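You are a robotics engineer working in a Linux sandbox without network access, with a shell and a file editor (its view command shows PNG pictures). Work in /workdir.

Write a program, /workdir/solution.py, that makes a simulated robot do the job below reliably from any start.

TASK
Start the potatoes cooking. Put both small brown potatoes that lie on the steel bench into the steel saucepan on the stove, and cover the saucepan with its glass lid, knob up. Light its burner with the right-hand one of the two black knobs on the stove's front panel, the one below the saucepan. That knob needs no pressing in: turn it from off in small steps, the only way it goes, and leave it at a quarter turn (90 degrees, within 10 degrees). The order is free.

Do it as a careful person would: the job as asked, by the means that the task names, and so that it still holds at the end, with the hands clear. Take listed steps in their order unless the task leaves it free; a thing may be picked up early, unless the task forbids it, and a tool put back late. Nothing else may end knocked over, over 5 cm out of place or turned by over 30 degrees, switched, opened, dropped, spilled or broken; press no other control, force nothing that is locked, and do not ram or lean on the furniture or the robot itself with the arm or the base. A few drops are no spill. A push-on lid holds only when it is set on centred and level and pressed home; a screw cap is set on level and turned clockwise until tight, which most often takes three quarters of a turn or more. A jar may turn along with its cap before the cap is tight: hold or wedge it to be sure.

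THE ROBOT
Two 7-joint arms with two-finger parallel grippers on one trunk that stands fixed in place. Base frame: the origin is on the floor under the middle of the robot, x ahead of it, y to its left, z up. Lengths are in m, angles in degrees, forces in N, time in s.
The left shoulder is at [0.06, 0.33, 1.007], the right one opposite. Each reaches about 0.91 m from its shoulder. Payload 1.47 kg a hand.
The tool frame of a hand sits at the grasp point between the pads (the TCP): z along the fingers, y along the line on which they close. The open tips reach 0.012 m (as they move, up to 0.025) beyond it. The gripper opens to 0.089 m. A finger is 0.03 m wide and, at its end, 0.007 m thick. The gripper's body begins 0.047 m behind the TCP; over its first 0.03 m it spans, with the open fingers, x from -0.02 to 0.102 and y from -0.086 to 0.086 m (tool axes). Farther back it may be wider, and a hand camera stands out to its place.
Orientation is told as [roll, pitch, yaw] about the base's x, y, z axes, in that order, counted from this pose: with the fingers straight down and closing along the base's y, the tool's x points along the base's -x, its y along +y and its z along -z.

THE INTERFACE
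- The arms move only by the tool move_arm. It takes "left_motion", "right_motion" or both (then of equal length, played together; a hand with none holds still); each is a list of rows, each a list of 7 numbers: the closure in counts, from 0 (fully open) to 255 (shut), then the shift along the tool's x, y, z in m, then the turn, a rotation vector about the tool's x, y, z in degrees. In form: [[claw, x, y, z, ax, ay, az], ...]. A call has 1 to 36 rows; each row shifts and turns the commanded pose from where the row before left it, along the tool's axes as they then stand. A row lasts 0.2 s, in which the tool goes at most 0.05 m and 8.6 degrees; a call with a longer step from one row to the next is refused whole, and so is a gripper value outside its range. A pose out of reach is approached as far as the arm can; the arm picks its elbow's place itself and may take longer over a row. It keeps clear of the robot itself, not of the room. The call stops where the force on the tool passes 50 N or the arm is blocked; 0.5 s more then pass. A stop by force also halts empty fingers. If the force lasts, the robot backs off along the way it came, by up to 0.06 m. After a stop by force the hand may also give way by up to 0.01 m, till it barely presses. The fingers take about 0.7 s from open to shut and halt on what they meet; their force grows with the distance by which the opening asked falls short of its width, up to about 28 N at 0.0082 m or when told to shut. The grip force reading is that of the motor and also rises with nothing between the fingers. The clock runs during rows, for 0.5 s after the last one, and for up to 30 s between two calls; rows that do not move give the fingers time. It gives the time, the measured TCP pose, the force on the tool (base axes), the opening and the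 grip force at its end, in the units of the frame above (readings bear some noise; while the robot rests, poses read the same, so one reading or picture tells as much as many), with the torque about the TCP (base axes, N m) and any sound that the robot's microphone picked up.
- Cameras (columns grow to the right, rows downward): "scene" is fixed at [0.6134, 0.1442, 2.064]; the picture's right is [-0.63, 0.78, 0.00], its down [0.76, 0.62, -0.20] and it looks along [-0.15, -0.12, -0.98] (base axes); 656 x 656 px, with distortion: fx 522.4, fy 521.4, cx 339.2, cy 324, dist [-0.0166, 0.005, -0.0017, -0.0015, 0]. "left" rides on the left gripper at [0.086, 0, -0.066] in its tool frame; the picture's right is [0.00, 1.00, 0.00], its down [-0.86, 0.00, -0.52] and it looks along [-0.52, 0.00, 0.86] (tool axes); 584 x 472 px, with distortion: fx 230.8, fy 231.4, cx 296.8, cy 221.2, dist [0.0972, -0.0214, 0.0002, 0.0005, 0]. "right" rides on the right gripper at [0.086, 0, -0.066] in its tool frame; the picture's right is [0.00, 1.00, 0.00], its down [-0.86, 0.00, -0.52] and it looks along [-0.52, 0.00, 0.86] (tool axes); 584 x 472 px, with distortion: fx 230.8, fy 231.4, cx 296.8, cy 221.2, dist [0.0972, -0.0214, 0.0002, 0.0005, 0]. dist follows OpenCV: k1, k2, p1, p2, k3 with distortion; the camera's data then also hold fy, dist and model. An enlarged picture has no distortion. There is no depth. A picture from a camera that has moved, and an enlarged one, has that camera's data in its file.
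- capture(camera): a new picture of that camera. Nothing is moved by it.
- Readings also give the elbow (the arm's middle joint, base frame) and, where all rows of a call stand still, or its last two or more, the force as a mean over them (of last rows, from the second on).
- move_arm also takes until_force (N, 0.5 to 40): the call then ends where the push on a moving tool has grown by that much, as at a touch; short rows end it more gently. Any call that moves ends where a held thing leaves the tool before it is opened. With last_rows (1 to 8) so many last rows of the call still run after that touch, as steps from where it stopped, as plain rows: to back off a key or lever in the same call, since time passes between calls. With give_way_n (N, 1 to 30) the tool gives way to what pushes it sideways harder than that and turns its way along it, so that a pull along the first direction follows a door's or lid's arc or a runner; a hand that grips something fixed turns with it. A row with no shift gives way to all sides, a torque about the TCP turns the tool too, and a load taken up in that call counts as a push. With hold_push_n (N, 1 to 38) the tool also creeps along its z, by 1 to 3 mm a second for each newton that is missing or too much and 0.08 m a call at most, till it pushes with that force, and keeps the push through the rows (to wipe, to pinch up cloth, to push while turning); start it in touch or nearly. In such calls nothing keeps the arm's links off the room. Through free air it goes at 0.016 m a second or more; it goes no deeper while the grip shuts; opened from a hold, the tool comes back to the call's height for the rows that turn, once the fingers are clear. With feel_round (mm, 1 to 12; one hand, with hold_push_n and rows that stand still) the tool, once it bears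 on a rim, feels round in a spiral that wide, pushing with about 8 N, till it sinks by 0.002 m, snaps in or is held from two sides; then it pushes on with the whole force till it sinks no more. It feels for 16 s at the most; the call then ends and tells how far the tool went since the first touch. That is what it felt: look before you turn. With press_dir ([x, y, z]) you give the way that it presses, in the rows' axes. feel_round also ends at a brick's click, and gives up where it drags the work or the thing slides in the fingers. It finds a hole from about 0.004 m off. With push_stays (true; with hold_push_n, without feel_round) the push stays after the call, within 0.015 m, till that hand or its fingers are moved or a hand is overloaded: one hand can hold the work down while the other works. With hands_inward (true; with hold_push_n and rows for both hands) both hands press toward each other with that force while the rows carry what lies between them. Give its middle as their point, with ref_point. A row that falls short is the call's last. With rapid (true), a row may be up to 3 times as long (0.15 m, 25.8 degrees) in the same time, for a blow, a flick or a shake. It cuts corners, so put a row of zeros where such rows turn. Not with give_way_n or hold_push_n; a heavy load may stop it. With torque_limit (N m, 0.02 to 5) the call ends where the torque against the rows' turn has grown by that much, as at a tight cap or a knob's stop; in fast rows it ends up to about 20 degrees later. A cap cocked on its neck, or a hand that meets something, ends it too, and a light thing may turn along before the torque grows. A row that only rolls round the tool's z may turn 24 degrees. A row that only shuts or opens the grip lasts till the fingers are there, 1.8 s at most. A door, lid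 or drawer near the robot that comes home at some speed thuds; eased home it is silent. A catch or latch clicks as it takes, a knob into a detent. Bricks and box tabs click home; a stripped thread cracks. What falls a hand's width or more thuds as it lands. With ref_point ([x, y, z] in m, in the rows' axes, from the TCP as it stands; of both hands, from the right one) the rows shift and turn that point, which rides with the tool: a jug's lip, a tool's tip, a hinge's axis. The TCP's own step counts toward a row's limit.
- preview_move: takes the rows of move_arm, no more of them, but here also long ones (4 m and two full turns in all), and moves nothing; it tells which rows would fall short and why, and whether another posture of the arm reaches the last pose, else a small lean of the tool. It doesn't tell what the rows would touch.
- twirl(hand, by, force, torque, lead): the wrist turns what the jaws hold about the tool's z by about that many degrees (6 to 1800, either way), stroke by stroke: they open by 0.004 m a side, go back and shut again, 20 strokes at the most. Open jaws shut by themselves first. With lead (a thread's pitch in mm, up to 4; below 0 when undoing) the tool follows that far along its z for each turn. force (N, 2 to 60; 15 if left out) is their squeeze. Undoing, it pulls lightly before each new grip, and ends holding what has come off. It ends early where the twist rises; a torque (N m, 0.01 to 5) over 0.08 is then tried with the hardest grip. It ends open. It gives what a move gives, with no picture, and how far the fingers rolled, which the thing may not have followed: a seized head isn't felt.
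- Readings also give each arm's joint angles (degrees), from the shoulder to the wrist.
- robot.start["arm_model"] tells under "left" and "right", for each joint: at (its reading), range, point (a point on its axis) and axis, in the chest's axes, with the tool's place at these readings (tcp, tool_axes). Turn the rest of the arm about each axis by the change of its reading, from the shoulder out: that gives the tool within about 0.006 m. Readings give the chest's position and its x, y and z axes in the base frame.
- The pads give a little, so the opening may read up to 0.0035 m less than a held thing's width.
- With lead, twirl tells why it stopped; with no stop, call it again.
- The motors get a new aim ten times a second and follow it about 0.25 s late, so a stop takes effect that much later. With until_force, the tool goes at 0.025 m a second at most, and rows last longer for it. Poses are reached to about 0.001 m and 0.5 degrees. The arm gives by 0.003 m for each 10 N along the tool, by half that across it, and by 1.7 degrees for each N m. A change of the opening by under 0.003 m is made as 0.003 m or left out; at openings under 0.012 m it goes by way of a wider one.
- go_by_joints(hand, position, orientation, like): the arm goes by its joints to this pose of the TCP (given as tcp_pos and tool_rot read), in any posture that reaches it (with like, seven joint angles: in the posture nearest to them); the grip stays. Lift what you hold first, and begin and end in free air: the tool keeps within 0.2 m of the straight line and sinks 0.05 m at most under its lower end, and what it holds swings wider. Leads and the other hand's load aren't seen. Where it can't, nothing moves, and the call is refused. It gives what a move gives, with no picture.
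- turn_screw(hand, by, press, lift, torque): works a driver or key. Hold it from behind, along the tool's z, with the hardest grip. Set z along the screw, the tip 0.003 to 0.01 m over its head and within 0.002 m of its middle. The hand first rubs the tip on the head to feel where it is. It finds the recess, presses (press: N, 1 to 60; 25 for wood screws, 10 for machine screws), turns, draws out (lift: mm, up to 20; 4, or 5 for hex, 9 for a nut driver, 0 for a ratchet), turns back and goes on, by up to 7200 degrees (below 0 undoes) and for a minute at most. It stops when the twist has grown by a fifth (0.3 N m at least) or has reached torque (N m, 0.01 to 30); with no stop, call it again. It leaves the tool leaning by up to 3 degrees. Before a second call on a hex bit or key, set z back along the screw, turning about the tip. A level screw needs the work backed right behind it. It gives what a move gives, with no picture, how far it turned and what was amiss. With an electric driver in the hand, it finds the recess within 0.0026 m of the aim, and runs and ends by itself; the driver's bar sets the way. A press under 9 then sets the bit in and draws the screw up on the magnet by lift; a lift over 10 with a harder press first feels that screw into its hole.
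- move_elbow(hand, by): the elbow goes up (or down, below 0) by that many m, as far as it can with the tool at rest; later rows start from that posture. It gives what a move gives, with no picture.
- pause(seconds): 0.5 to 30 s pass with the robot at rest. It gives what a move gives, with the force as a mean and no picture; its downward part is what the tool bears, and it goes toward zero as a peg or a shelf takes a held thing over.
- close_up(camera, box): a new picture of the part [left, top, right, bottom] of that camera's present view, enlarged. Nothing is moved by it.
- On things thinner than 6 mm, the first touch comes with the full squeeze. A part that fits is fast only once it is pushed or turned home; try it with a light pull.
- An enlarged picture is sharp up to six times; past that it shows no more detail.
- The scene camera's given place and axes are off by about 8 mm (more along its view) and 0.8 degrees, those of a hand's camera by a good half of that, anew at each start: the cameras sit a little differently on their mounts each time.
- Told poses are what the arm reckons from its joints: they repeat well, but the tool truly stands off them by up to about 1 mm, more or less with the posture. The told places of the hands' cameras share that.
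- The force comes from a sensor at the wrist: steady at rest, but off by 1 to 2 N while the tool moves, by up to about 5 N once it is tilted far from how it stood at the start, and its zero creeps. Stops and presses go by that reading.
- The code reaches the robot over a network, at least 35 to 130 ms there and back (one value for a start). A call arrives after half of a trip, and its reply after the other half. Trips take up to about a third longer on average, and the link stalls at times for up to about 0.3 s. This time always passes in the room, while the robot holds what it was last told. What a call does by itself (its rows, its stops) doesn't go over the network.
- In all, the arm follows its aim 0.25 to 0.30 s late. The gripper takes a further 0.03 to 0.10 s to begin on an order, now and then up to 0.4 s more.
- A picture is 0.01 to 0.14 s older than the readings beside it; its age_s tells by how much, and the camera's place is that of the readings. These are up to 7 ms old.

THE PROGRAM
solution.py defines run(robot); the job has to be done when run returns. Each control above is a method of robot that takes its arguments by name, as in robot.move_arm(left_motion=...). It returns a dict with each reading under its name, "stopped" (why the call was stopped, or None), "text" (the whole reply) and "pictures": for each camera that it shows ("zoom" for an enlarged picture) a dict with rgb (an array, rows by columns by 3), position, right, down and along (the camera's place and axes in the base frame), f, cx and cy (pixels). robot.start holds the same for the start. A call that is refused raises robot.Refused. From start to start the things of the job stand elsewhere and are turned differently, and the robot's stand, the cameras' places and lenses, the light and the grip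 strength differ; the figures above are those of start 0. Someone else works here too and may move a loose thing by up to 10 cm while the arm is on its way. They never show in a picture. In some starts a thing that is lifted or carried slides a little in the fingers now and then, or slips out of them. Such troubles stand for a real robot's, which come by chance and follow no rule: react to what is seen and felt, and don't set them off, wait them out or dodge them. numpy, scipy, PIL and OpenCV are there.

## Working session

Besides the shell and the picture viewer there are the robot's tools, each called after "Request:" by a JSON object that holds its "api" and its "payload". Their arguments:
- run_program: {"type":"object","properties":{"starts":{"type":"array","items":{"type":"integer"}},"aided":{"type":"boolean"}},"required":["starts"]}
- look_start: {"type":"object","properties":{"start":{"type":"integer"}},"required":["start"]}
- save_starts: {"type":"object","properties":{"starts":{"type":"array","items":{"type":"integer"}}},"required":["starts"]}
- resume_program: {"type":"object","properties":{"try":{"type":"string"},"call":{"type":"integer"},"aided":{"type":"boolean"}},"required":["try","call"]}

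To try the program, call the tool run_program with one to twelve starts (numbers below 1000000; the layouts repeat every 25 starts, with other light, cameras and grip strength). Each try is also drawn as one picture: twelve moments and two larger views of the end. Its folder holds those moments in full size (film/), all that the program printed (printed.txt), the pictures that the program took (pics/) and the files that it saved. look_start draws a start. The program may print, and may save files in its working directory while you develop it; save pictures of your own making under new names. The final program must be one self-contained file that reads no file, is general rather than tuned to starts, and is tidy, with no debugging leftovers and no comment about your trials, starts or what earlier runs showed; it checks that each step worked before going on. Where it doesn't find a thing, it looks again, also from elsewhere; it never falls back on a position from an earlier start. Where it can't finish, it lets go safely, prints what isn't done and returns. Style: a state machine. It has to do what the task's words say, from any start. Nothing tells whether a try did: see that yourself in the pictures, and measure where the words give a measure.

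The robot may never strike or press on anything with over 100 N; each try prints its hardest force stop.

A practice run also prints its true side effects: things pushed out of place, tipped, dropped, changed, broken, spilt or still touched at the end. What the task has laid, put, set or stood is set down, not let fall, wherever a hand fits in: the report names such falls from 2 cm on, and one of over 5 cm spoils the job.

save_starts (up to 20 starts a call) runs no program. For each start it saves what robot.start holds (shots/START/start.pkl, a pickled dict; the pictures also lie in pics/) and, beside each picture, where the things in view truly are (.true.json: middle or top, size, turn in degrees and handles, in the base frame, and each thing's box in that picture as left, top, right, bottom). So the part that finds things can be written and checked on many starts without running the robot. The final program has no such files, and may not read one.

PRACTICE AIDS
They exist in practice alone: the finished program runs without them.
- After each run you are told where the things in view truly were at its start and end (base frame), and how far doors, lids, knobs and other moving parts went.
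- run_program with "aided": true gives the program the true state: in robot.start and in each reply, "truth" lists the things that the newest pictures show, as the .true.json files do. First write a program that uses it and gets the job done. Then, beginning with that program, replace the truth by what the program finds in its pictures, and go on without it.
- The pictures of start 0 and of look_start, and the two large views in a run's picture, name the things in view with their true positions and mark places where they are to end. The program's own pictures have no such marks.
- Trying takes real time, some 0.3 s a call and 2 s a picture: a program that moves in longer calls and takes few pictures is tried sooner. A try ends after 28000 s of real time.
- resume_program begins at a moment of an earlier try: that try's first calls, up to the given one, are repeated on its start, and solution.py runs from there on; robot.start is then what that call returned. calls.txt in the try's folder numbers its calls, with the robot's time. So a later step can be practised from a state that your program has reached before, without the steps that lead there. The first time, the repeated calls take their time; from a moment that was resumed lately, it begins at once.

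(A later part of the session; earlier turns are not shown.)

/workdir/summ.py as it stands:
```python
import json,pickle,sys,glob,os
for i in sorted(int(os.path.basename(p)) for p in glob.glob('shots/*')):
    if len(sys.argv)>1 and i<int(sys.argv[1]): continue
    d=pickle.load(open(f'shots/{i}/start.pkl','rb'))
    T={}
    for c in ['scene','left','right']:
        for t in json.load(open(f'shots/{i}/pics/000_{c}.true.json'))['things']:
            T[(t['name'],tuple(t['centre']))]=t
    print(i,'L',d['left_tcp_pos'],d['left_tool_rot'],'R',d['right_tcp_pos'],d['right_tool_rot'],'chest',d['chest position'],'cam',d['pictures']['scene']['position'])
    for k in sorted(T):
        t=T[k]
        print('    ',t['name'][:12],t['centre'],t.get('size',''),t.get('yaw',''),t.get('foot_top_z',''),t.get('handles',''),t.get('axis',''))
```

```bash
cd /workdir; python3 summ.py 12 | cut -c1-170 | grep -v -e wooden -e sliver -e 'left knob' -e 'saucepan \[' | head -60; python3 -c "
import pickle,glob,numpy as np
np.set_printoptions(precision=3,suppress=True)
for i in list(range(15)):
    d=pickle.load(open(f'shots/{i}/start.pkl','rb'))
    for c in ['left','right']:
        p=d['pictures'][c]
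        print(i,c,p['rgb'].shape,p['f'],p['cx'],p['cy'],p.get('dist'),p.get('model'),p['position']-np.array(d[c+'_tcp_pos']),p['along'])
    p=d['pictures']['scene']; print('   ',p['rgb'].shape,p['f'],p.get('dist'),p['along'])
"
```

```text
12 L [0.3686, 0.1311, 1.2059] [0.0, -0.1, -0.1] R [0.3761, -0.1095, 1.2385] [0.0, 0.1, 0.0] chest [0.0, -0.0, 1.0069] cam [ 0.2179 -0.1334  1.9585]
     new potato [0.31, 0.101, 0.796] [0.051, 0.04, 0.032] 19.0 [0.78, 0.812]  
     new potato [0.328, -0.219, 0.796] [0.051, 0.04, 0.033] 0.0 [0.78, 0.813]  
     right knob o [0.575, 0.05, 0.832]    [[0.565, 0.05, 0.832]] [-1.0, 0.0, 0.0]
     saucepan lid [0.489, 0.166, 0.809] [0.18, 0.18, 0.058] 21.0 [0.78, 0.838] [[0.489, 0.166, 0.832]] 
13 L [0.3606, 0.1517, 1.2588] [0.0, 0.0, 0.0] R [0.2789, -0.1574, 1.322] [0.0, 0.0, 0.0] chest [0.0, -0.0001, 1.0071] cam [ 6.2420e-01 -8.0000e-04  2.0092e+00]
     new potato [0.335, -0.073, 0.796] [0.051, 0.04, 0.032] 65.0 [0.78, 0.812]  
     new potato [0.38, -0.206, 0.796] [0.051, 0.04, 0.033] -50.0 [0.78, 0.813]  
     right knob o [0.575, 0.0, 0.832]    [[0.565, 0.0, 0.832]] [-1.0, 0.0, 0.0]
     saucepan lid [0.452, 0.206, 0.809] [0.18, 0.18, 0.058] 70.0 [0.78, 0.838] [[0.452, 0.206, 0.832]] 
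14 L [0.3515, 0.172, 1.2052] [0.1, 0.0, 0.0] R [0.308, -0.0864, 1.2827] [0.1, -0.1, 0.1] chest [-0.0, -0.0, 1.0068] cam [ 0.5126 -0.0262  2.0609]
     new potato [0.343, 0.04, 0.796] [0.051, 0.04, 0.032] 98.0 [0.78, 0.812]  
     new potato [0.463, -0.333, 0.796] [0.051, 0.04, 0.033] 85.0 [0.78, 0.813]  
     right knob o [0.525, 0.05, 0.832]    [[0.515, 0.05, 0.832]] [-1.0, 0.0, 0.0]
     saucepan lid [0.386, 0.492, 0.809] [0.18, 0.18, 0.058] -103.0 [0.78, 0.838] [[0.386, 0.492, 0.832]] 
25 L [0.2997, 0.1127, 1.2751] [0.0, 0.0, 0.0] R [0.3753, -0.1112, 1.2051] [-0.1, 0.0, 0.0] chest [0.0001, 0.0001, 1.0071] cam [0.7057 0.2721 2.0416]
     new potato [0.396, -0.081, 0.796] [0.051, 0.04, 0.032] -127.0 [0.78, 0.812]  
     new potato [0.398, -0.306, 0.796] [0.051, 0.04, 0.033] -76.0 [0.78, 0.813]  
     right knob o [0.625, 0.05, 0.832]    [[0.615, 0.05, 0.832]] [-1.0, 0.0, 0.0]
     saucepan lid [0.502, 0.465, 0.809] [0.18, 0.18, 0.058] 52.0 [0.78, 0.838] [[0.502, 0.465, 0.832]] 
26 L [0.3077, 0.0891, 1.2586] [0.0, 0.0, 0.0] R [0.2651, -0.1797, 1.3116] [0.0, 0.0, 0.0] chest [0.0001, 0.0001, 1.0071] cam [ 0.4931 -0.1368  2.0498]
     new potato [0.344, -0.29, 0.796] [0.051, 0.04, 0.033] -127.0 [0.78, 0.813]  
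     new potato [0.354, -0.146, 0.796] [0.051, 0.04, 0.032] 44.0 [0.78, 0.812]  
     right knob o [0.575, -0.05, 0.832]    [[0.565, -0.05, 0.832]] [-1.0, 0.0, 0.0]
     saucepan lid [0.435, 0.301, 0.809] [0.18, 0.18, 0.058] -30.0 [0.78, 0.838] [[0.435, 0.301, 0.832]] 
27 L [0.3434, 0.1883, 1.2325] [0.0, 0.0, 0.0] R [0.2848, -0.1464, 1.2797] [0.0, 0.0, 0.0] chest [-0.0, -0.0001, 1.007] cam [0.0535 0.0222 1.9961]
     new potato [0.27, 0.078, 0.796] [0.051, 0.04, 0.032] -105.0 [0.78, 0.812]  
     new potato [0.332, -0.364, 0.796] [0.051, 0.04, 0.033] -42.0 [0.78, 0.813]  
     right knob o [0.525, 0.0, 0.832]    [[0.515, 0.0, 0.832]] [-1.0, 0.0, 0.0]
     saucepan lid [0.411, 0.413, 0.809] [0.18, 0.18, 0.058] 109.0 [0.78, 0.838] [[0.411, 0.413, 0.832]] 
28 L [0.3089, 0.0867, 1.2751] [0.1, 0.0, 0.0] R [0.2775, -0.1595, 1.3258] [0.0, 0.0, 0.0] chest [-0.0001, -0.0, 1.0069] cam [ 0.645  -0.3091  1.9468]
     new potato [0.424, -0.046, 0.796] [0.051, 0.04, 0.032] -142.0 [0.78, 0.812]  
     new potato [0.48, -0.381, 0.796] [0.051, 0.04, 0.033] 124.0 [0.78, 0.813]  
     right knob o [0.575, 0.0, 0.832]    [[0.565, 0.0, 0.832]] [-1.0, 0.0, 0.0]
     saucepan lid [0.44, 0.254, 0.809] [0.18, 0.18, 0.058] -100.0 [0.78, 0.838] [[0.44, 0.254, 0.832]] 
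29 L [0.3714, 0.1255, 1.225] [0.0, 0.1, 0.0] R [0.409, -0.2714, 1.2312] [0.0, -0.1, -0.1] chest [-0.0, 0.0001, 1.0068] cam [ 0.619  -0.3716  1.9265]
     new potato [0.424, -0.371, 0.796] [0.051, 0.04, 0.033] 7.0 [0.78, 0.813]  
     new potato [0.601, -0.02, 0.796] [0.051, 0.04, 0.032] -34.0 [0.78, 0.812]  
     right knob o [0.625, -0.05, 0.832]    [[0.615, -0.05, 0.832]] [-1.0, 0.0, 0.0]
     saucepan lid [0.491, 0.239, 0.809] [0.18, 0.18, 0.058] -6.0 [0.78, 0.838] [[0.491, 0.239, 0.832]] 
30 L [0.3004, 0.111, 1.3032] [0.0, 0.0, -0.1] R [0.2688, -0.1749, 1.317] [0.0, 0.0, 0.0] chest [-0.0, -0.0002, 1.0069] cam [ 0.5944 -0.2382  1.9157]
     new potato [0.407, -0.268, 0.796] [0.051, 0.04, 0.032] -48.0 [0.78, 0.812]  
     new potato [0.497, -0.289, 0.796] [0.051, 0.04, 0.033] -71.0 [0.78, 0.813]  
     right knob o [0.575, 0.05, 0.832]    [[0.565, 0.05, 0.832]] [-1.0, 0.0, 0.0]
     saucepan lid [0.49, 0.165, 0.809] [0.18, 0.18, 0.058] -166.0 [0.78, 0.838] [[0.49, 0.165, 0.832]] 
31 L [0.3604, 0.1533, 1.2055] [0.0, 0.0, 0.0] R [0.3667, -0.1372, 1.2055] [0.1, -0.1, -0.1] chest [0.0001, 0.0, 1.0071] cam [0.6296 0.013  1.9934]
     new potato [0.544, -0.062, 0.796] [0.051, 0.04, 0.032] 17.0 [0.78, 0.812]  
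     new potato [0.571, -0.202, 0.796] [0.051, 0.04, 0.033] -55.0 [0.78, 0.813]  
     right knob o [0.625, 0.0, 0.832]    [[0.615, 0.0, 0.832]] [-1.0, 0.0, 0.0]
     saucepan lid [0.452, 0.202, 0.809] [0.18, 0.18, 0.058] -28.0 [0.78, 0.838] [[0.452, 0.202, 0.832]] 
32 L [0.2705, 0.1716, 1.3207] [0.0, 0.0, 0.0] R [0.2974, -0.1197, 1.2777] [0.1, 0.0, -0.1] chest [-0.0, 0.0001, 1.007] cam [0.5709 0.0291 2.0127]
     new potato [0.383, 0.024, 0.796] [0.051, 0.04, 0.032] 9.0 [0.78, 0.812]  
     new potato [0.442, -0.283, 0.796] [0.051, 0.04, 0.033] -129.0 [0.78, 0.813]  
     right knob o [0.525, 0.05, 0.832]    [[0.515, 0.05, 0.832]] [-1.0, 0.0, 0.0]
     saucepan lid [0.426, 0.431, 0.809] [0.18, 0.18, 0.058] -176.0 [0.78, 0.838] [[0.426, 0.431, 0.832]] 
33 L [0.3147, 0.0619, 1.2709] [0.1, 0.0, 0.0] R [0.32, -0.225, 1.2858] [0.0, 0.0, 0.0] chest [0.0002, -0.0001, 1.007] cam [ 0.6232 -0.253   1.9068]
     new potato [0.316, -0.221, 0.796] [0.051, 0.04, 0.033] -35.0 [0.78, 0.813]  
     new potato [0.433, -0.371, 0.796] [0.051, 0.04, 0.032] 97.0 [0.78, 0.812]  
     right knob o [0.575, 0.0, 0.832]    [[0.565, 0.0, 0.832]] [-1.0, 0.0, 0.0]
     saucepan lid [0.482, 0.105, 0.809] [0.18, 0.18, 0.058] -15.0 [0.78, 0.838] [[0.482, 0.105, 0.832]] 
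0 left (472, 584, 3) 230.8 296.8 221.2 [ 0.097 -0.021  0.     0.001  0.   ] radial [-0.087 -0.     0.066] [ 0.518 -0.002 -0.855]
0 right (472, 584, 3) 230.8 296.8 221.2 [ 0.097 -0.021  0.     0.001  0.   ] radial [-0.086  0.     0.067] [ 0.517 -0.002 -0.856]
    (656, 656, 3) 522.4 [-0.017  0.005 -0.002 -0.002  0.   ] [-0.154 -0.124 -0.98 ]
1 left (472, 584, 3) 230.8 296.8 221.2 [ 0.097 -0.021  0.     0.001  0.   ] radial [-0.087 -0.001  0.066] [ 0.516  0.    -0.856]
1 right (472, 584, 3) 230.8 296.8 221.2 [ 0.097 -0.021  0.     0.001  0.   ] radial [-0.087 -0.     0.066] [ 0.519  0.001 -0.855]
    (656, 656, 3) 589.3 [-0.017  0.005 -0.002 -0.002  0.   ] [-0.101  0.142 -0.985]
2 left (472, 584, 3) 230.8 296.8 221.2 [ 0.097 -0.021  0.     0.001  0.   ] radial [-0.086  0.001  0.066] [ 0.519 -0.001 -0.855]
2 right (472, 584, 3) 230.8 296.8 221.2 [ 0.097 -0.021  0.     0.001  0.   ] radial [-0.087 -0.     0.066] [ 0.521  0.002 -0.854]
    (656, 656, 3) 522.6 [-0.017  0.005 -0.002 -0.002  0.   ] [-0.026 -0.017 -1.   ]
3 left (472, 584, 3) 230.8 296.8 221.2 [ 0.097 -0.021  0.     0.001  0.   ] radial [-0.086 -0.001  0.066] [ 0.517 -0.002 -0.856]
3 right (472, 584, 3) 230.8 296.8 221.2 [ 0.097 -0.021  0.     0.001  0.   ] radial [-0.086 -0.     0.067] [ 0.516 -0.001 -0.856]
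    (656, 656, 3) 656.2 [-0.017  0.005 -0.002 -0.002  0.   ] [-0.266 -0.21  -0.941]
4 left (472, 584, 3) 230.8 296.8 221.2 [ 0.097 -0.021  0.     0.001  0.   ] radial [-0.086 -0.001  0.066] [ 0.517 -0.002 -0.856]
4 right (472, 584, 3) 230.8 296.8 221.2 [ 0.097 -0.021  0.     0.001  0.   ] radial [-0.086 -0.     0.067] [ 0.515 -0.002 -0.857]
    (656, 656, 3) 623.5 [-0.017  0.005 -0.002 -0.002  0.   ] [-0.024 -0.138 -0.99 ]
5 left (472, 584, 3) 230.8 296.8 221.2 [ 0.097 -0.021  0.     0.001  0.   ] radial [-0.086  0.     0.066] [ 0.517 -0.001 -0.856]
5 right (472, 584, 3) 230.8 296.8 221.2 [ 0.097 -0.021  0.     0.001  0.   ] radial [-0.087  0.     0.066] [ 0.517 -0.    -0.856]
    (656, 656, 3) 594.1 [-0.017  0.005 -0.002 -0.002  0.   ] [-0.081  0.277 -0.957]
6 left (472, 584, 3) 230.8 296.8 221.2 [ 0.097 -0.021  0.     0.001  0.   ] radial [-0.086 -0.001  0.066] [ 0.517  0.    -0.856]
6 right (472, 584, 3) 230.8 296.8 221.2 [ 0.097 -0.021  0.     0.001  0.   ] radial [-0.086 -0.     0.067] [ 0.515  0.001 -0.857]
    (656, 656, 3) 636.7 [-0.017  0.005 -0.002 -0.002  0.   ] [-0.026 -0.277 -0.96 ]
7 left (472, 584, 3) 230.8 296.8 221.2 [ 0.097 -0.021  0.     0.001  0.   ] radial [-0.088  0.     0.066] [ 0.515  0.001 -0.857]
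7 right (472, 584, 3) 230.8 296.8 221.2 [ 0.097 -0.021  0.     0.001  0.   ] radial [-0.086  0.     0.067] [ 0.516  0.001 -0.857]
    (656, 656, 3) 628.6 [-0.017  0.005 -0.002 -0.002  0.   ] [-0.226 -0.189 -0.956]
8 left (472, 584, 3) 230.8 296.8 221.2 [ 0.097 -0.021  0.     0.001  0.   ] radial [-0.086  0.001  0.066] [ 0.517  0.002 -0.856]
8 right (472, 584, 3) 230.8 296.8 221.2 [ 0.097 -0.021  0.     0.001  0.   ] radial [-0.086  0.     0.066] [ 0.519 -0.    -0.855]
    (656, 656, 3) 592.4 [-0.017  0.005 -0.002 -0.002  0.   ] [ 0.097  0.248 -0.964]
9 left (472, 584, 3) 230.8 296.8 221.2 [ 0.097 -0.021  0.     0.001  0.   ] radial [-0.086 -0.001  0.066] [ 0.518  0.001 -0.855]
9 right (472, 584, 3) 230.8 296.8 221.2 [ 0.097 -0.021  0.     0.001  0.   ] radial [-0.086  0.     0.067] [ 0.518 -0.001 -0.855]
    (656, 656, 3) 662.1 [-0.017  0.005 -0.002 -0.002  0.   ] [-0.28  -0.094 -0.955]
10 left (472, 584, 3) 230.8 296.8 221.2 [ 0.097 -0.021  0.     0.001  0.   ] radial [-0.088 -0.     0.066] [ 0.518 -0.001 -0.856]
10 right (472, 584, 3) 230.8 296.8 221.2 [ 0.097 -0.021  0.     0.001  0.   ] radial [-0.087  0.     0.067] [ 0.517 -0.001 -0.856]
    (656, 656, 3) 628.9 [-0.017  0.005 -0.002 -0.002  0.   ] [ 0.039  0.162 -0.986]
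11 left (472, 584, 3) 230.8 296.8 221.2 [ 0.097 -0.021  0.     0.001  0.   ] radial [-0.087  0.     0.066] [ 0.516 -0.001 -0.856]
11 right (472, 584, 3) 230.8 296.8 221.2 [ 0.097 -0.021  0.     0.001  0.   ] radial [-0.087  0.     0.066] [ 0.518 -0.    -0.855]
    (656, 656, 3) 644.9 [-0.017  0.005 -0.002 -0.002  0.   ] [-0.156 -0.017 -0.988]
12 left (472, 584, 3) 230.8 296.8 221.2 [ 0.097 -0.021  0.     0.001  0.   ] radial [-0.086  0.001  0.066] [ 0.519 -0.001 -0.855]
12 right (472, 584, 3) 230.8 296.8 221.2 [ 0.097 -0.021  0.     0.001  0.   ] radial [-0.086  0.     0.067] [ 0.516 -0.001 -0.857]
    (656, 656, 3) 607.3 [-0.017  0.005 -0.002 -0.002  0.   ] [ 0.301  0.108 -0.948]
13 left (472, 584, 3) 230.8 296.8 221.2 [ 0.097 -0.021  0.     0.001  0.   ] radial [-0.087 -0.     0.066] [ 0.518 -0.001 -0.855]
13 right (472, 584, 3) 230.8 296.8 221.2 [ 0.097 -0.021  0.     0.001  0.   ] radial [-0.086 -0.     0.067] [ 0.518  0.001 -0.855]
    (656, 656, 3) 625.5 [-0.017  0.005 -0.002 -0.002  0.   ] [-0.155 -0.097 -0.983]
14 left (472, 584, 3) 230.8 296.8 221.2 [ 0.097 -0.021  0.     0.001  0.   ] radial [-0.087 -0.001  0.066] [ 0.517 -0.001 -0.856]
14 right (472, 584, 3) 230.8 296.8 221.2 [ 0.097 -0.021  0.     0.001  0.   ] radial [-0.086  0.     0.066] [ 0.518  0.001 -0.856]
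    (656, 656, 3) 562.4 [-0.017  0.005 -0.002 -0.002  0.   ] [-0.037  0.131 -0.991]
```

```bash
mkdir -p /workdir/dev && cd /workdir && cat > dev/base.py <<'E'
import numpy as np, cv2, pickle
from scipy.spatial.transform import Rotation as Rot
np.set_printoptions(precision=4, suppress=True, linewidth=160)
DOWN = np.diag([-1.0, 1.0, -1.0])
def rpy_to_R(rpy): return Rot.from_euler('xyz', rpy, degrees=True).as_matrix() @ DOWN
def R_to_rpy(R): return Rot.from_matrix(R @ DOWN.T).as_euler('xyz', degrees=True)
def aim(az, tilt, roll=0.0):
    """fingers lean by tilt from straight down towards azimuth az; camera on the upper side"""
    return (Rot.from_euler('z', az, degrees=True) * Rot.from_euler('y', -tilt, degrees=True)).as_matrix() @ np.diag([1.0,-1.0,-1.0]) @ Rot.from_euler('z', roll, degrees=True).as_matrix()
class Bot:
    def __init__(s, robot):
        s.r = robot; s.last = robot.start; s.claw = {'left':0,'right':0}; s.log=[]
    def pose(s, h): return np.array(s.last[h+'_tcp_pos']), rpy_to_R(s.last[h+'_tool_rot'])
    def rows(s, h, p, R, step=0.04, turn=7.5, claw=None):
        p0, R0 = s.pose(h)
        if claw is not None: s.claw[h]=claw
        rv = Rot.from_matrix(R0.T @ R).as_rotvec(degrees=True)
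        n = max(1, int(np.ceil(max(np.linalg.norm(p-p0)/step, np.linalg.norm(rv)/turn))))
        out=[]; Rk=R0
        for k in range(n):
            out.append([int(s.claw[h]), *map(float,Rk.T@(p-p0)/n), *map(float,rv/n)])
            Rk = Rk @ Rot.from_rotvec(rv/n, degrees=True).as_matrix()
        return out
    def go(s, h, p, R=None, step=0.04, turn=7.5, claw=None, **kw):
        p=np.array(p,float)
        if R is None: R=s.pose(h)[1]
        rows = s.rows(h,p,R,step,turn,claw)
        for i in range(0,len(rows),36):
            s.last = s.r.move_arm(**{h+'_motion':rows[i:i+36]}, **kw)
            if s.last['stopped']: break
        s.show(h,p)
        return s.last
    def joints(s,h,p,R,like=None):
        kw={} if like is None else {'like':[float(x) for x in like]}
        s.last=s.r.go_by_joints(hand=h,position=[float(x) for x in p],orientation=[float(x) for x in R_to_rpy(R)],**kw)
        s.show(h,p); return s.last
    def show(s,h,p=None):
        L=s.last
        print(h,'t',L['time_s'],'want',None if p is None else np.array(p),'at',L[h+'_tcp_pos'],L[h+'_tool_rot'],'q',L[h+'_joint angles'],'F',L[h+'_force'],'T',L[h+'_torque'],'w',L[h+'_grip_width'],'stop',L['stopped'],'pics',list(L.get('pictures',{})))
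    def snap(s,cam,box=None,tag=''):
        r = s.r.capture(camera=cam) if box is None else s.r.close_up(camera=cam,box=[int(b) for b in box])
        pic=r['pictures'][cam if box is None else 'zoom']
        s.log.append((tag,cam,pic,{k:v for k,v in s.last.items() if k not in('pictures','arm_model')}))
        return pic
    def dump(s): pickle.dump(s.log,open('log.pkl','wb'))
def project(pic,P):
    P=np.atleast_2d(P)-pic['position']
    x=P@pic['right']/(P@pic['along']); y=P@pic['down']/(P@pic['along'])
    if pic.get('dist') is not None:
        k1,k2,p1,p2,k3=pic['dist']; r2=x*x+y*y; g=1+k1*r2+k2*r2**2+k3*r2**3
        x,y=x*g+2*p1*x*y+p2*(r2+2*x*x), y*g+p1*(r2+2*y*y)+2*p2*x*y
    return np.stack([pic['f']*x+pic['cx'],pic.get('fy',pic['f'])*y+pic['cy']],-1)
def rays(pic,uv):
    uv=np.atleast_2d(np.array(uv,float))
    K=np.array([[pic['f'],0,pic['cx']],[0,pic.get('fy',pic['f']),pic['cy']],[0,0,1]])
    n=cv2.undistortPointsIter(uv.reshape(-1,1,2),K,np.array(pic.get('dist',np.zeros(5)),float),None,None,(3,30,1e-9)).reshape(-1,2)
    d=n[:,:1]*pic['right']+n[:,1:]*pic['down']+pic['along']
    return d/np.linalg.norm(d,axis=1,keepdims=True)
def box_at(pic,P,half):
    u,v=project(pic,P)[0]; H,W=pic['rgb'].shape[:2]
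    u=np.clip(u,half,W-half); v=np.clip(v,half,H-half)
    return [u-half,v-half,u+half,v+half]
E
cat > dev/e1.py <<'E'
def run(robot):
    b=Bot(robot)
    T={t['name']:t for t in robot.start['truth']} if isinstance(robot.start['truth'],list) else robot.start['truth']
    print(robot.start['truth'])
    knob=np.array(T['right knob of the stove']['centre']); lid=np.array(T['saucepan lid']['centre'])
    pan=knob+[0.175,-0.056,0.17]
    r=robot.preview_move(right_motion=b.rows('right',np.array([0.4,-0.2,1.1]),aim(0,0,180),step=1,turn=90))
    print(r)
    b.go('left',[0.35,0.33,1.2])
    print(b.last['text'])
    b.joints('right',[0.40,-0.1,1.05],aim(10,45))
    print(b.last['text'])
    b.go('right',knob+[-0.10,0,0.06],aim(0,75))
    p=b.snap('right'); print({k:v for k,v in p.items() if k!='rgb'})
    z=b.snap('right',box_at(p,knob,50)); print({k:v for k,v in z.items() if k!='rgb'},z['rgb'].shape)
    b.go('right',knob+[-0.07,-0.07,0.05],aim(45,70))
    p=b.snap('right'); b.snap('right',box_at(p,knob,50))
    b.go('right',knob+[-0.12,-0.1,0.28],aim(20,55))
    p=b.snap('right')
    b.go('right',pan+[-0.08,-0.04,0.10],aim(20,55))
    p=b.snap('right')
    b.snap('scene')
    b.go('right',[0.40,-0.25,1.15],aim(20,45))
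    b.joints('left',[0.40,0.35,1.05],aim(10,35))
    b.go('left',lid+[-0.08,-0.04,0.10],aim(25,50))
    p=b.snap('left'); b.snap('left',box_at(p,lid+[0,0,0.02],50))
    p=b.snap('scene'); b.snap('scene',box_at(p,lid,120))
    b.dump()
E
cat dev/base.py dev/e1.py > solution.py
```

```text
(no output)
```

Request:
{"api": "run_program", "payload": {"starts": [3], "aided": true}}

```text
start 3: the program ran to its end; ended at 24 s after 21 calls; force stops 0; side effects: none; picture: runs/003_start3/film.png
truly, at the start (base frame, m): new potato middle [0.424, -0.046, 0.796], turned -142.0 degrees; saucepan middle [0.702, -0.124, 0.967], turned -125.0 degrees; new potato middle [0.48, -0.381, 0.796], turned 124.0 degrees; saucepan lid middle [0.44, 0.254, 0.809], turned -100.0 degrees; right knob of the stove middle [0.575, 0.0, 0.832], turned to 0.0 degrees (shut 0.0, open 160.0)
truly, at the end (base frame, m): new potato middle [0.424, -0.046, 0.796], turned -142.0 degrees; saucepan middle [0.702, -0.124, 0.967], turned -125.0 degrees; new potato middle [0.48, -0.381, 0.796], turned 124.0 degrees; saucepan lid middle [0.44, 0.254, 0.809], turned -100.0 degrees; right knob of the stove middle [0.575, 0.0, 0.832], turned to 0.0 degrees (shut 0.0, open 160.0); left knob of the stove middle [0.575, 0.29, 0.832], turned to 0.0 degrees (shut 0.0, open 160.0); sliver of ginger middle [0.712, 0.264, 0.93], turned -64.0 degrees; wooden wok spatula middle [0.696, 0.239, 0.998], turned -106.0 degrees; sliver of ginger middle [0.744, 0.289, 0.926], turned -46.0 degrees; sliver of ginger middle [0.75, 0.269, 0.926], turned -71.0 degrees; sliver of ginger middle [0.747, 0.29, 0.924], turned -172.0 degrees; sliver of ginger middle [0.751, 0.295, 0.926], turned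 -179.0 degrees; sliver of ginger middle [0.751, 0.299, 0.925], turned -112.0 degrees; sliver of ginger middle [0.754, 0.287, 0.925], turned -168.0 degrees; sliver of ginger middle [0.753, 0.3, 0.923], turned -65.0 degrees; sliver of ginger middle [0.761, 0.277, 0.924], turned -173.0 degrees
truly, parts that move: right knob of the stove turns from 0 (shut) to 160 (open) degrees: 0 at the start, 0 to 0 on the way, 0 at the end; left knob of the stove turns from 0 (shut) to 160 (open) degrees: 0 at the start, 0 to 0 on the way, 0 at the end
9.7, 105.4, -167.5]
left_elbow: [-0.0301, 0.4009, 1.2822]
right_tcp_pos: [0.4, -0.1001, 1.0502]
right_tool_rot: [-0.4, 44.8, -170.1]
right_force: [-0.2, 0.2, -0.5]
right_torque: [-0.01, -0.09, -0.02]
right_grip_width: 0.0888
right_gripper_force: 0.0
right_joint angles: [-17.4, -64.2, 52.9, 151.8, 52.7, 38.2, -8.5]
right_elbow: [-0.1661, -0.2152, 1.1629]
chest position: [-0.0, 0.0002, 1.007]
chest axes: [[1.0, 0.0, 0.0], [0.0, 1.0, -0.0001], [0.0, 0.0001, 1.0]]
right t 7.3 want [0.475 0.    0.892] at [0.4763, -0.0009, 0.8909] [1.3, 75.4, -179.1] q [-58.3, -66.5, 122.4, 131.1, 85.6, -24.8, 4.5] F [-0.6, 0.5, -0.5] T [-0.03, -0.11, -0.07] w 0.0888 stop None pics []
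{'position': array([ 0.4341, -0.0003,  0.9918]), 'right': array([-0.007 , -1.    ,  0.0077]), 'down': array([-0.7161, -0.0004, -0.698 ]), 'along': array([ 0.698 , -0.0104, -0.7159]), 'f': 230.8, 'cx': 296.8, 'cy': 221.2, 'fy': 231.4, 'dist': array([ 0.0972, -0.0214,  0.0002,  0.0005,  0.    ]), 'model': 'radial', 'age_s': 0.097}
{'position': array([ 0.4341, -0.0003,  0.9919]), 'right': array([-0.0068, -1.    ,  0.0081]), 'down': array([-0.716 , -0.0007, -0.6981]), 'along': array([ 0.6981, -0.0106, -0.7159]), 'f': 1104.2, 'cx': 305.1, 'cy': 186.5, 'age_s': 0.098} (475, 584, 3)
right t 9.8 want [ 0.505 -0.07   0.882] at [0.5049, -0.07, 0.8821] [-1.1, 70.1, -136.1] q [-111.7, -50.4, 123.8, 144.8, -28.1, -85.9, 38.0] F [-0.8, 0.5, -0.5] T [0.03, -0.11, -0.13] w 0.0888 stop None pics []
right t 12.0 want [ 0.455 -0.1    1.112] at [0.4549, -0.0992, 1.1126] [0.3, 55.2, -159.6] q [-47.2, -44.6, 45.0, 128.1, -110.0, -44.6, 128.1] F [-0.4, 0.2, -1.0] T [0.01, -0.16, -0.04] w 0.0888 stop None pics []
right t 14.1 want [ 0.67  -0.096  1.102] at [0.6702, -0.0956, 1.1014] [0.4, 54.9, -159.4] q [-113.2, -37.2, 100.1, 85.2, -104.8, -44.5, 130.0] F [-0.3, 0.1, -0.6] T [0.02, -0.11, -0.01] w 0.0888 stop None pics []
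right t 16.5 want [ 0.4  -0.25  1.15] at [0.3999, -0.2486, 1.1493] [-0.4, 45.0, -160.6] q [-56.7, -41.2, 26.4, 125.2, -124.3, -68.4, 118.3] F [-0.4, 0.2, -0.6] T [0.0, -0.11, -0.03] w 0.0888 stop None pics []
left t 19.9 want [0.4  0.35 1.05] at [0.4001, 0.35, 1.0498] [0.1, 35.1, -170.0] q [-52.0, -72.0, 35.9, 155.6, 51.9, 61.6, -32.3] F [-0.4, -1.3, -0.3] T [0.16, -0.09, 0.1] w 0.0888 stop None pics []
left t 23.6 want [0.36  0.214 0.909] at [0.3598, 0.2141, 0.9094] [-0.1, 49.8, -155.1] q [32.6, -36.5, 12.5, 169.7, -62.1, 44.4, 114.9] F [-0.5, -2.0, -0.5] T [0.2, -0.11, 0.16] w 0.0888 stop None pics []
```

```bash
cd /workdir; ls -R runs/003_start3 | head -60; head -c 3500 runs/003_start3/printed.txt; cat runs/003_start3/calls.txt | cut -c1-150
```

```text
runs/003_start3:
calls.txt
film
film.png
log.pkl
pics
printed.txt
solution.py

runs/003_start3/film:
00_0s.png
01_5s.png
02_5s.png
03_12s.png
04_12s.png
05_14s.png
06_14s.png
07_20s.png
08_20s.png
09_24s.png
10_24s.png
11_24s.png

runs/003_start3/pics:
000_left.json
000_left.png
000_right.json
000_right.png
000_scene.json
000_scene.png
006_right.json
006_right.png
007_zoom.json
007_zoom.png
009_right.json
009_right.png
010_zoom.json
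010_zoom.png
013_right.json
013_right.png
015_right.json
015_right.png
016_scene.json
016_scene.png
021_left.json
021_left.png
022_zoom.json
022_zoom.png
023_scene.json
023_scene.png
024_zoom.json
024_zoom.png
[{'name': 'new potato', 'centre': [0.424, -0.046, 0.796], 'size': [0.051, 0.04, 0.032], 'yaw': -142.0, 'tilt': 0, 'foot_top_z': [0.78, 0.812]}, {'name': 'saucepan', 'centre': [0.702, -0.124, 0.967], 'size': [0.344, 0.178, 0.097], 'yaw': -125.0, 'tilt': 0, 'foot_top_z': [0.918, 1.015], 'handles': [[0.64, -0.214, 1.003]]}, {'name': 'new potato', 'centre': [0.48, -0.381, 0.796], 'size': [0.051, 0.04, 0.033], 'yaw': 124.0, 'tilt': 0, 'foot_top_z': [0.78, 0.813]}, {'name': 'saucepan lid', 'centre': [0.44, 0.254, 0.809], 'size': [0.18, 0.18, 0.058], 'yaw': -100.0, 'tilt': 0, 'foot_top_z': [0.78, 0.838], 'handles': [[0.44, 0.254, 0.832]]}, {'name': 'right knob of the stove', 'centre': [0.575, 0.0, 0.832], 'handles': [[0.565, 0.0, 0.832]], 'moves': 'turns', 'axis': [-1.0, 0.0, 0.0], 'pivot': [0.582, 0.0, 0.832], 'now': 0.0, 'shut_open': [0.0, 160.0]}]
{'stopped': None, 'text': 'every row is in reach', 'every row is in reach': '', 'truth': [{'name': 'new potato', 'centre': [0.424, -0.046, 0.796], 'size': [0.051, 0.04, 0.032], 'yaw': -142.0, 'tilt': 0, 'foot_top_z': [0.78, 0.812]}, {'name': 'saucepan', 'centre': [0.702, -0.124, 0.967], 'size': [0.344, 0.178, 0.097], 'yaw': -125.0, 'tilt': 0, 'foot_top_z': [0.918, 1.015], 'handles': [[0.64, -0.214, 1.003]]}, {'name': 'new potato', 'centre': [0.48, -0.381, 0.796], 'size': [0.051, 0.04, 0.033], 'yaw': 124.0, 'tilt': 0, 'foot_top_z': [0.78, 0.813]}, {'name': 'saucepan lid', 'centre': [0.44, 0.254, 0.809], 'size': [0.18, 0.18, 0.058], 'yaw': -100.0, 'tilt': 0, 'foot_top_z': [0.78, 0.838], 'handles': [[0.44, 0.254, 0.832]]}, {'name':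 'right knob of the stove', 'centre': [0.575, 0.0, 0.832], 'handles': [[0.565, 0.0, 0.832]], 'moves': 'turns', 'axis': [-1.0, 0.0, 0.0], 'pivot': [0.582, 0.0, 0.832], 'now': 0.0, 'shut_open': [0.0, 160.0]}], 'pictures': {}}
left t 2.1 want [0.35 0.33 1.2 ] at [0.3499, 0.3295, 1.1997] [-0.1, 0.1, -0.1] q [30.3, -32.0, -17.8, 105.1, -9.5, 105.4, -167.6] F [0.2, -0.1, 0.1] T [0.0, 0.02, 0.01] w 0.0888 stop None pics []
time_s: 2.1
left_tcp_pos: [0.3499, 0.3295, 1.1997]
left_tool_rot: [-0.1, 0.1, -0.1]
left_force: [0.2, -0.1, 0.1]
left_torque: [0.0, 0.02, 0.01]
left_grip_width: 0.0888
left_gripper_force: 0.0
left_joint angles: [30.3, -32.0, -17.8, 105.1, -9.5, 105.4, -167.6]
left_elbow: [-0.0288, 0.4011, 1.282]
right_tcp_pos: [0.2873, -0.1415, 1.2787]
right_tool_rot: [0.0, 0.0, 0.0]
right_force: [-0.1, -0.4, -0.1]
right_torque: [0.05, -0.02, 0.02]
right_grip_width: 0.0888
right_gripper_force: 0.0
right_joint angles: [49.7, -20.1, -6.3, 82.7, -2.4, 117.2, -137.4]
right_elbow: [0.031, -0.3729, 1.3001]
left joints allow a turn about the tool's z of: [80.0, -360.0]
chest position: [-0.0, -0.0001, 1.007]
chest axes: [[1.0, 0.0, 0.0], [0.0, 1.0, 0.0002], [0.0, -0.0002, 1.0]]
right t 5.4 want [ 0.4  -0.1   1.05] at [0.4, -0.1001, 1.0502] [-0.4, 44.8, -170.1] q [-17.4, -64.2, 52.9, 151.8, 52.7, 38.2, -8.5] F [-0.2, 0.2, -0.5] T [-0.01, -0.09, -0.02] w 0.0888 stop None pics []
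time_s: 5.4
left_tcp_pos: [0.3499, 0.3299, 1.1997]
left_tool_rot: [0.0, 0.0, 0.0]
left_force: [0.2, 0.0, -0.2]
left_torque: [0.01, 0.01, 0.0]
left_grip_width: 0.0888
left_gripper_force: 0.1
left_joint angles: [30.3, -32.1, -17.7, 105.2, -9.7, 105.4, -167.5]
left_elbow: [-0.0301, 0.4009, 1.2822]
right_tcp_pos: [0.4, -0.1001, 1.0502]
right_tool_rot: [-0.4, 44.8, -170.1]
right_force: [-0.2, 0.2, -0.5]
right_torque: [-0.01, -0.09, -0.02]
right_grip_width: 0.0888
right_gripper_force: 0.0
right_joint angles: [-17.4, -641 0.1 s preview_move
2 2.1 s move_arm
3 5.4 s go_by_joints
4 7.3 s move_arm
5 7.5 s capture
6 7.5 s close_up
7 9.8 s move_arm
8 9.9 s capture
9 10.0 s close_up
10 12.0 s move_arm
11 12.1 s capture
12 14.1 s move_arm
13 14.1 s capture
14 14.2 s capture
15 16.5 s move_arm
16 19.9 s go_by_joints
17 23.6 s move_arm
18 23.7 s capture
19 23.8 s close_up
20 23.9 s capture
21 24.0 s close_up
```

View /workdir/runs/003_start3/film.png

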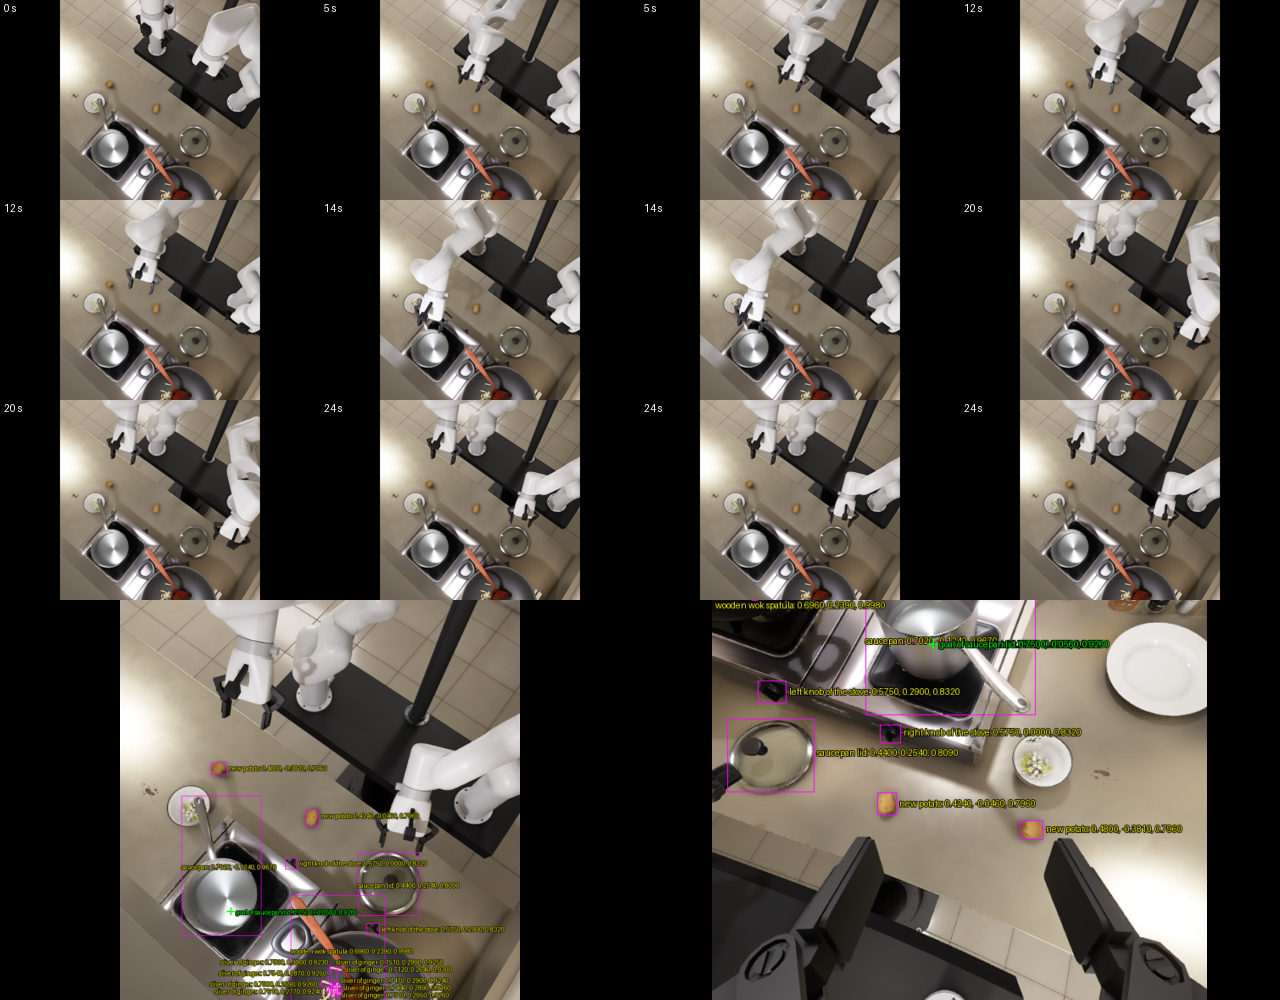

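```bash
cd /workdir; cat > dev/mont.py <<'E'
import sys
from PIL import Image, ImageDraw
import os
out=sys.argv[1]; cols=int(sys.argv[2]); fs=sys.argv[3:]
scale=float(os.environ.get('S',1))
ims=[Image.open(f).convert('RGB') for f in fs]
ims=[i.resize((int(i.width*scale),int(i.height*scale)),Image.LANCZOS) for i in ims]
w=max(i.width for i in ims); h=max(i.height for i in ims)
M=Image.new('RGB',(w*cols,h*((len(ims)+cols-1)//cols)))
for k,im in enumerate(ims):
    ImageDraw.Draw(im).text((3,3),'/'.join(fs[k].split('/')[-3:]).replace('/pics',''),fill=(255,0,255))
    M.paste(im,((k%cols)*w,(k//cols)*h))
M.save(out)
E
cd runs/003_start3/pics; python3 ../../../dev/mont.py ../../../v/a.png 3 006_right.png 007_zoom.png 010_zoom.png 013_right.png 015_right.png 009_right.png 021_left.png 022_zoom.png 024_zoom.png
```

```text
(no output)
```

View /workdir/v/a.png

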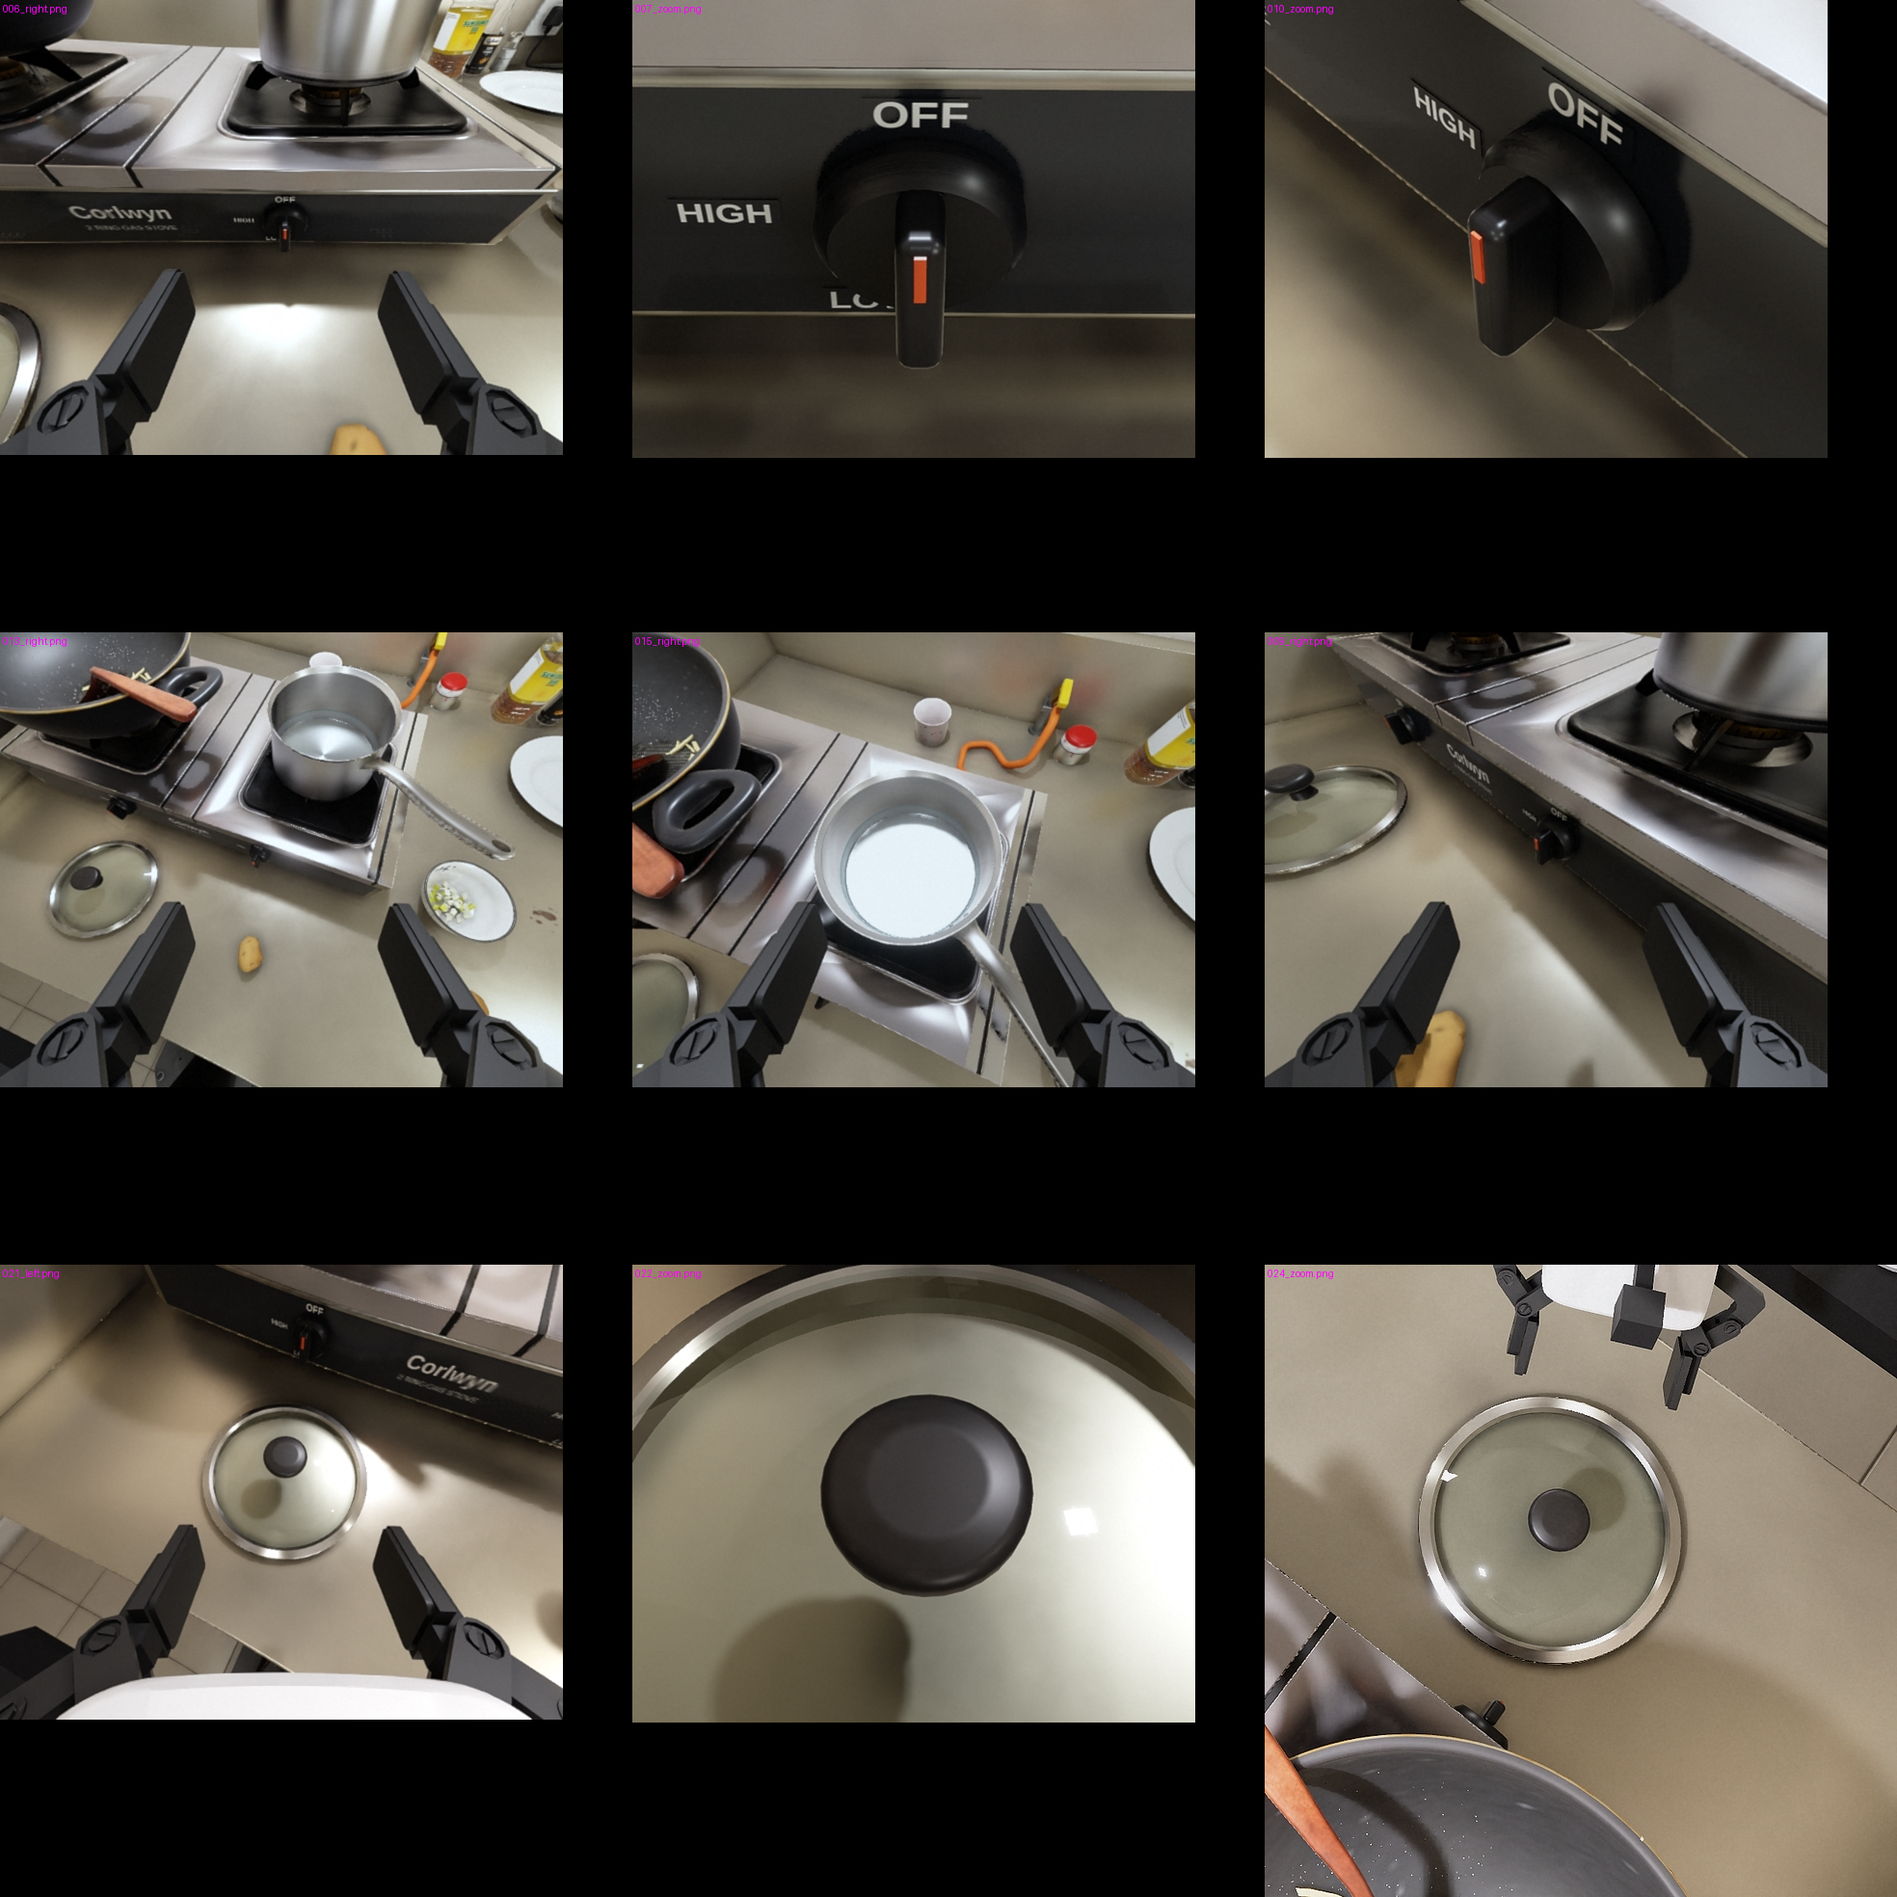

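```bash
cd /workdir; cat > dev/e2.py <<'E'
def run(robot):
    b=Bot(robot)
    T={t['name']:t for t in robot.start['truth']}
    knob=np.array(T['right knob of the stove']['centre']); lid=np.array(T['saucepan lid']['centre'])
    pan=knob+[0.175,-0.056,0.17]
    b.go('left',[0.35,0.33,1.2])
    b.joints('right',[0.45,-0.12,1.1],aim(0,0))
    b.joints('left',[0.45,0.17,1.15],aim(-90,100))
    p=b.snap('left',tag='side'); b.snap('left',box_at(p,np.array([0.45,-0.12,1.2]),110),tag='side')
    b.go('right',[0.45,-0.12,1.1],aim(-90,0))
    b.snap('left',box_at(p,np.array([0.45,-0.12,1.2]),110),tag='back open')
    b.go('right',[0.45,-0.12,1.1],aim(-90,0),claw=228)
    b.go('right',[0.45,-0.12,1.1],aim(-90,0),claw=228)
    b.snap('left',box_at(p,np.array([0.45,-0.12,1.2]),110),tag='back shut')
    b.go('right',[0.45,-0.12,1.1],aim(-90,0),claw=130)
    b.go('right',[0.45,-0.12,1.1],aim(-90,0),claw=130)
    b.snap('left',box_at(p,np.array([0.45,-0.12,1.2]),110),tag='back half')
    b.go('right',[0.40,-0.3,1.1],aim(0,30),claw=0)
    b.go('right',[0.40,-0.3,1.15],aim(15,110))
    b.snap('right',tag='room')
    b.go('right',[0.40,-0.1,1.15],aim(25,110))
    b.snap('right',tag='room')
    b.go('right',[0.45,-0.12,0.93],aim(15,100))
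    p=b.snap('right',tag='pan side'); b.snap('right',box_at(p,pan-[0,0,0.04],100),tag='pan side')
    b.go('right',[0.45,-0.12,1.1],aim(15,60))
    b.go('right',[0.40,-0.3,1.1],aim(0,30))
    b.dump()
E
cat dev/base.py dev/e2.py > solution.py
```

```text
(no output)
```

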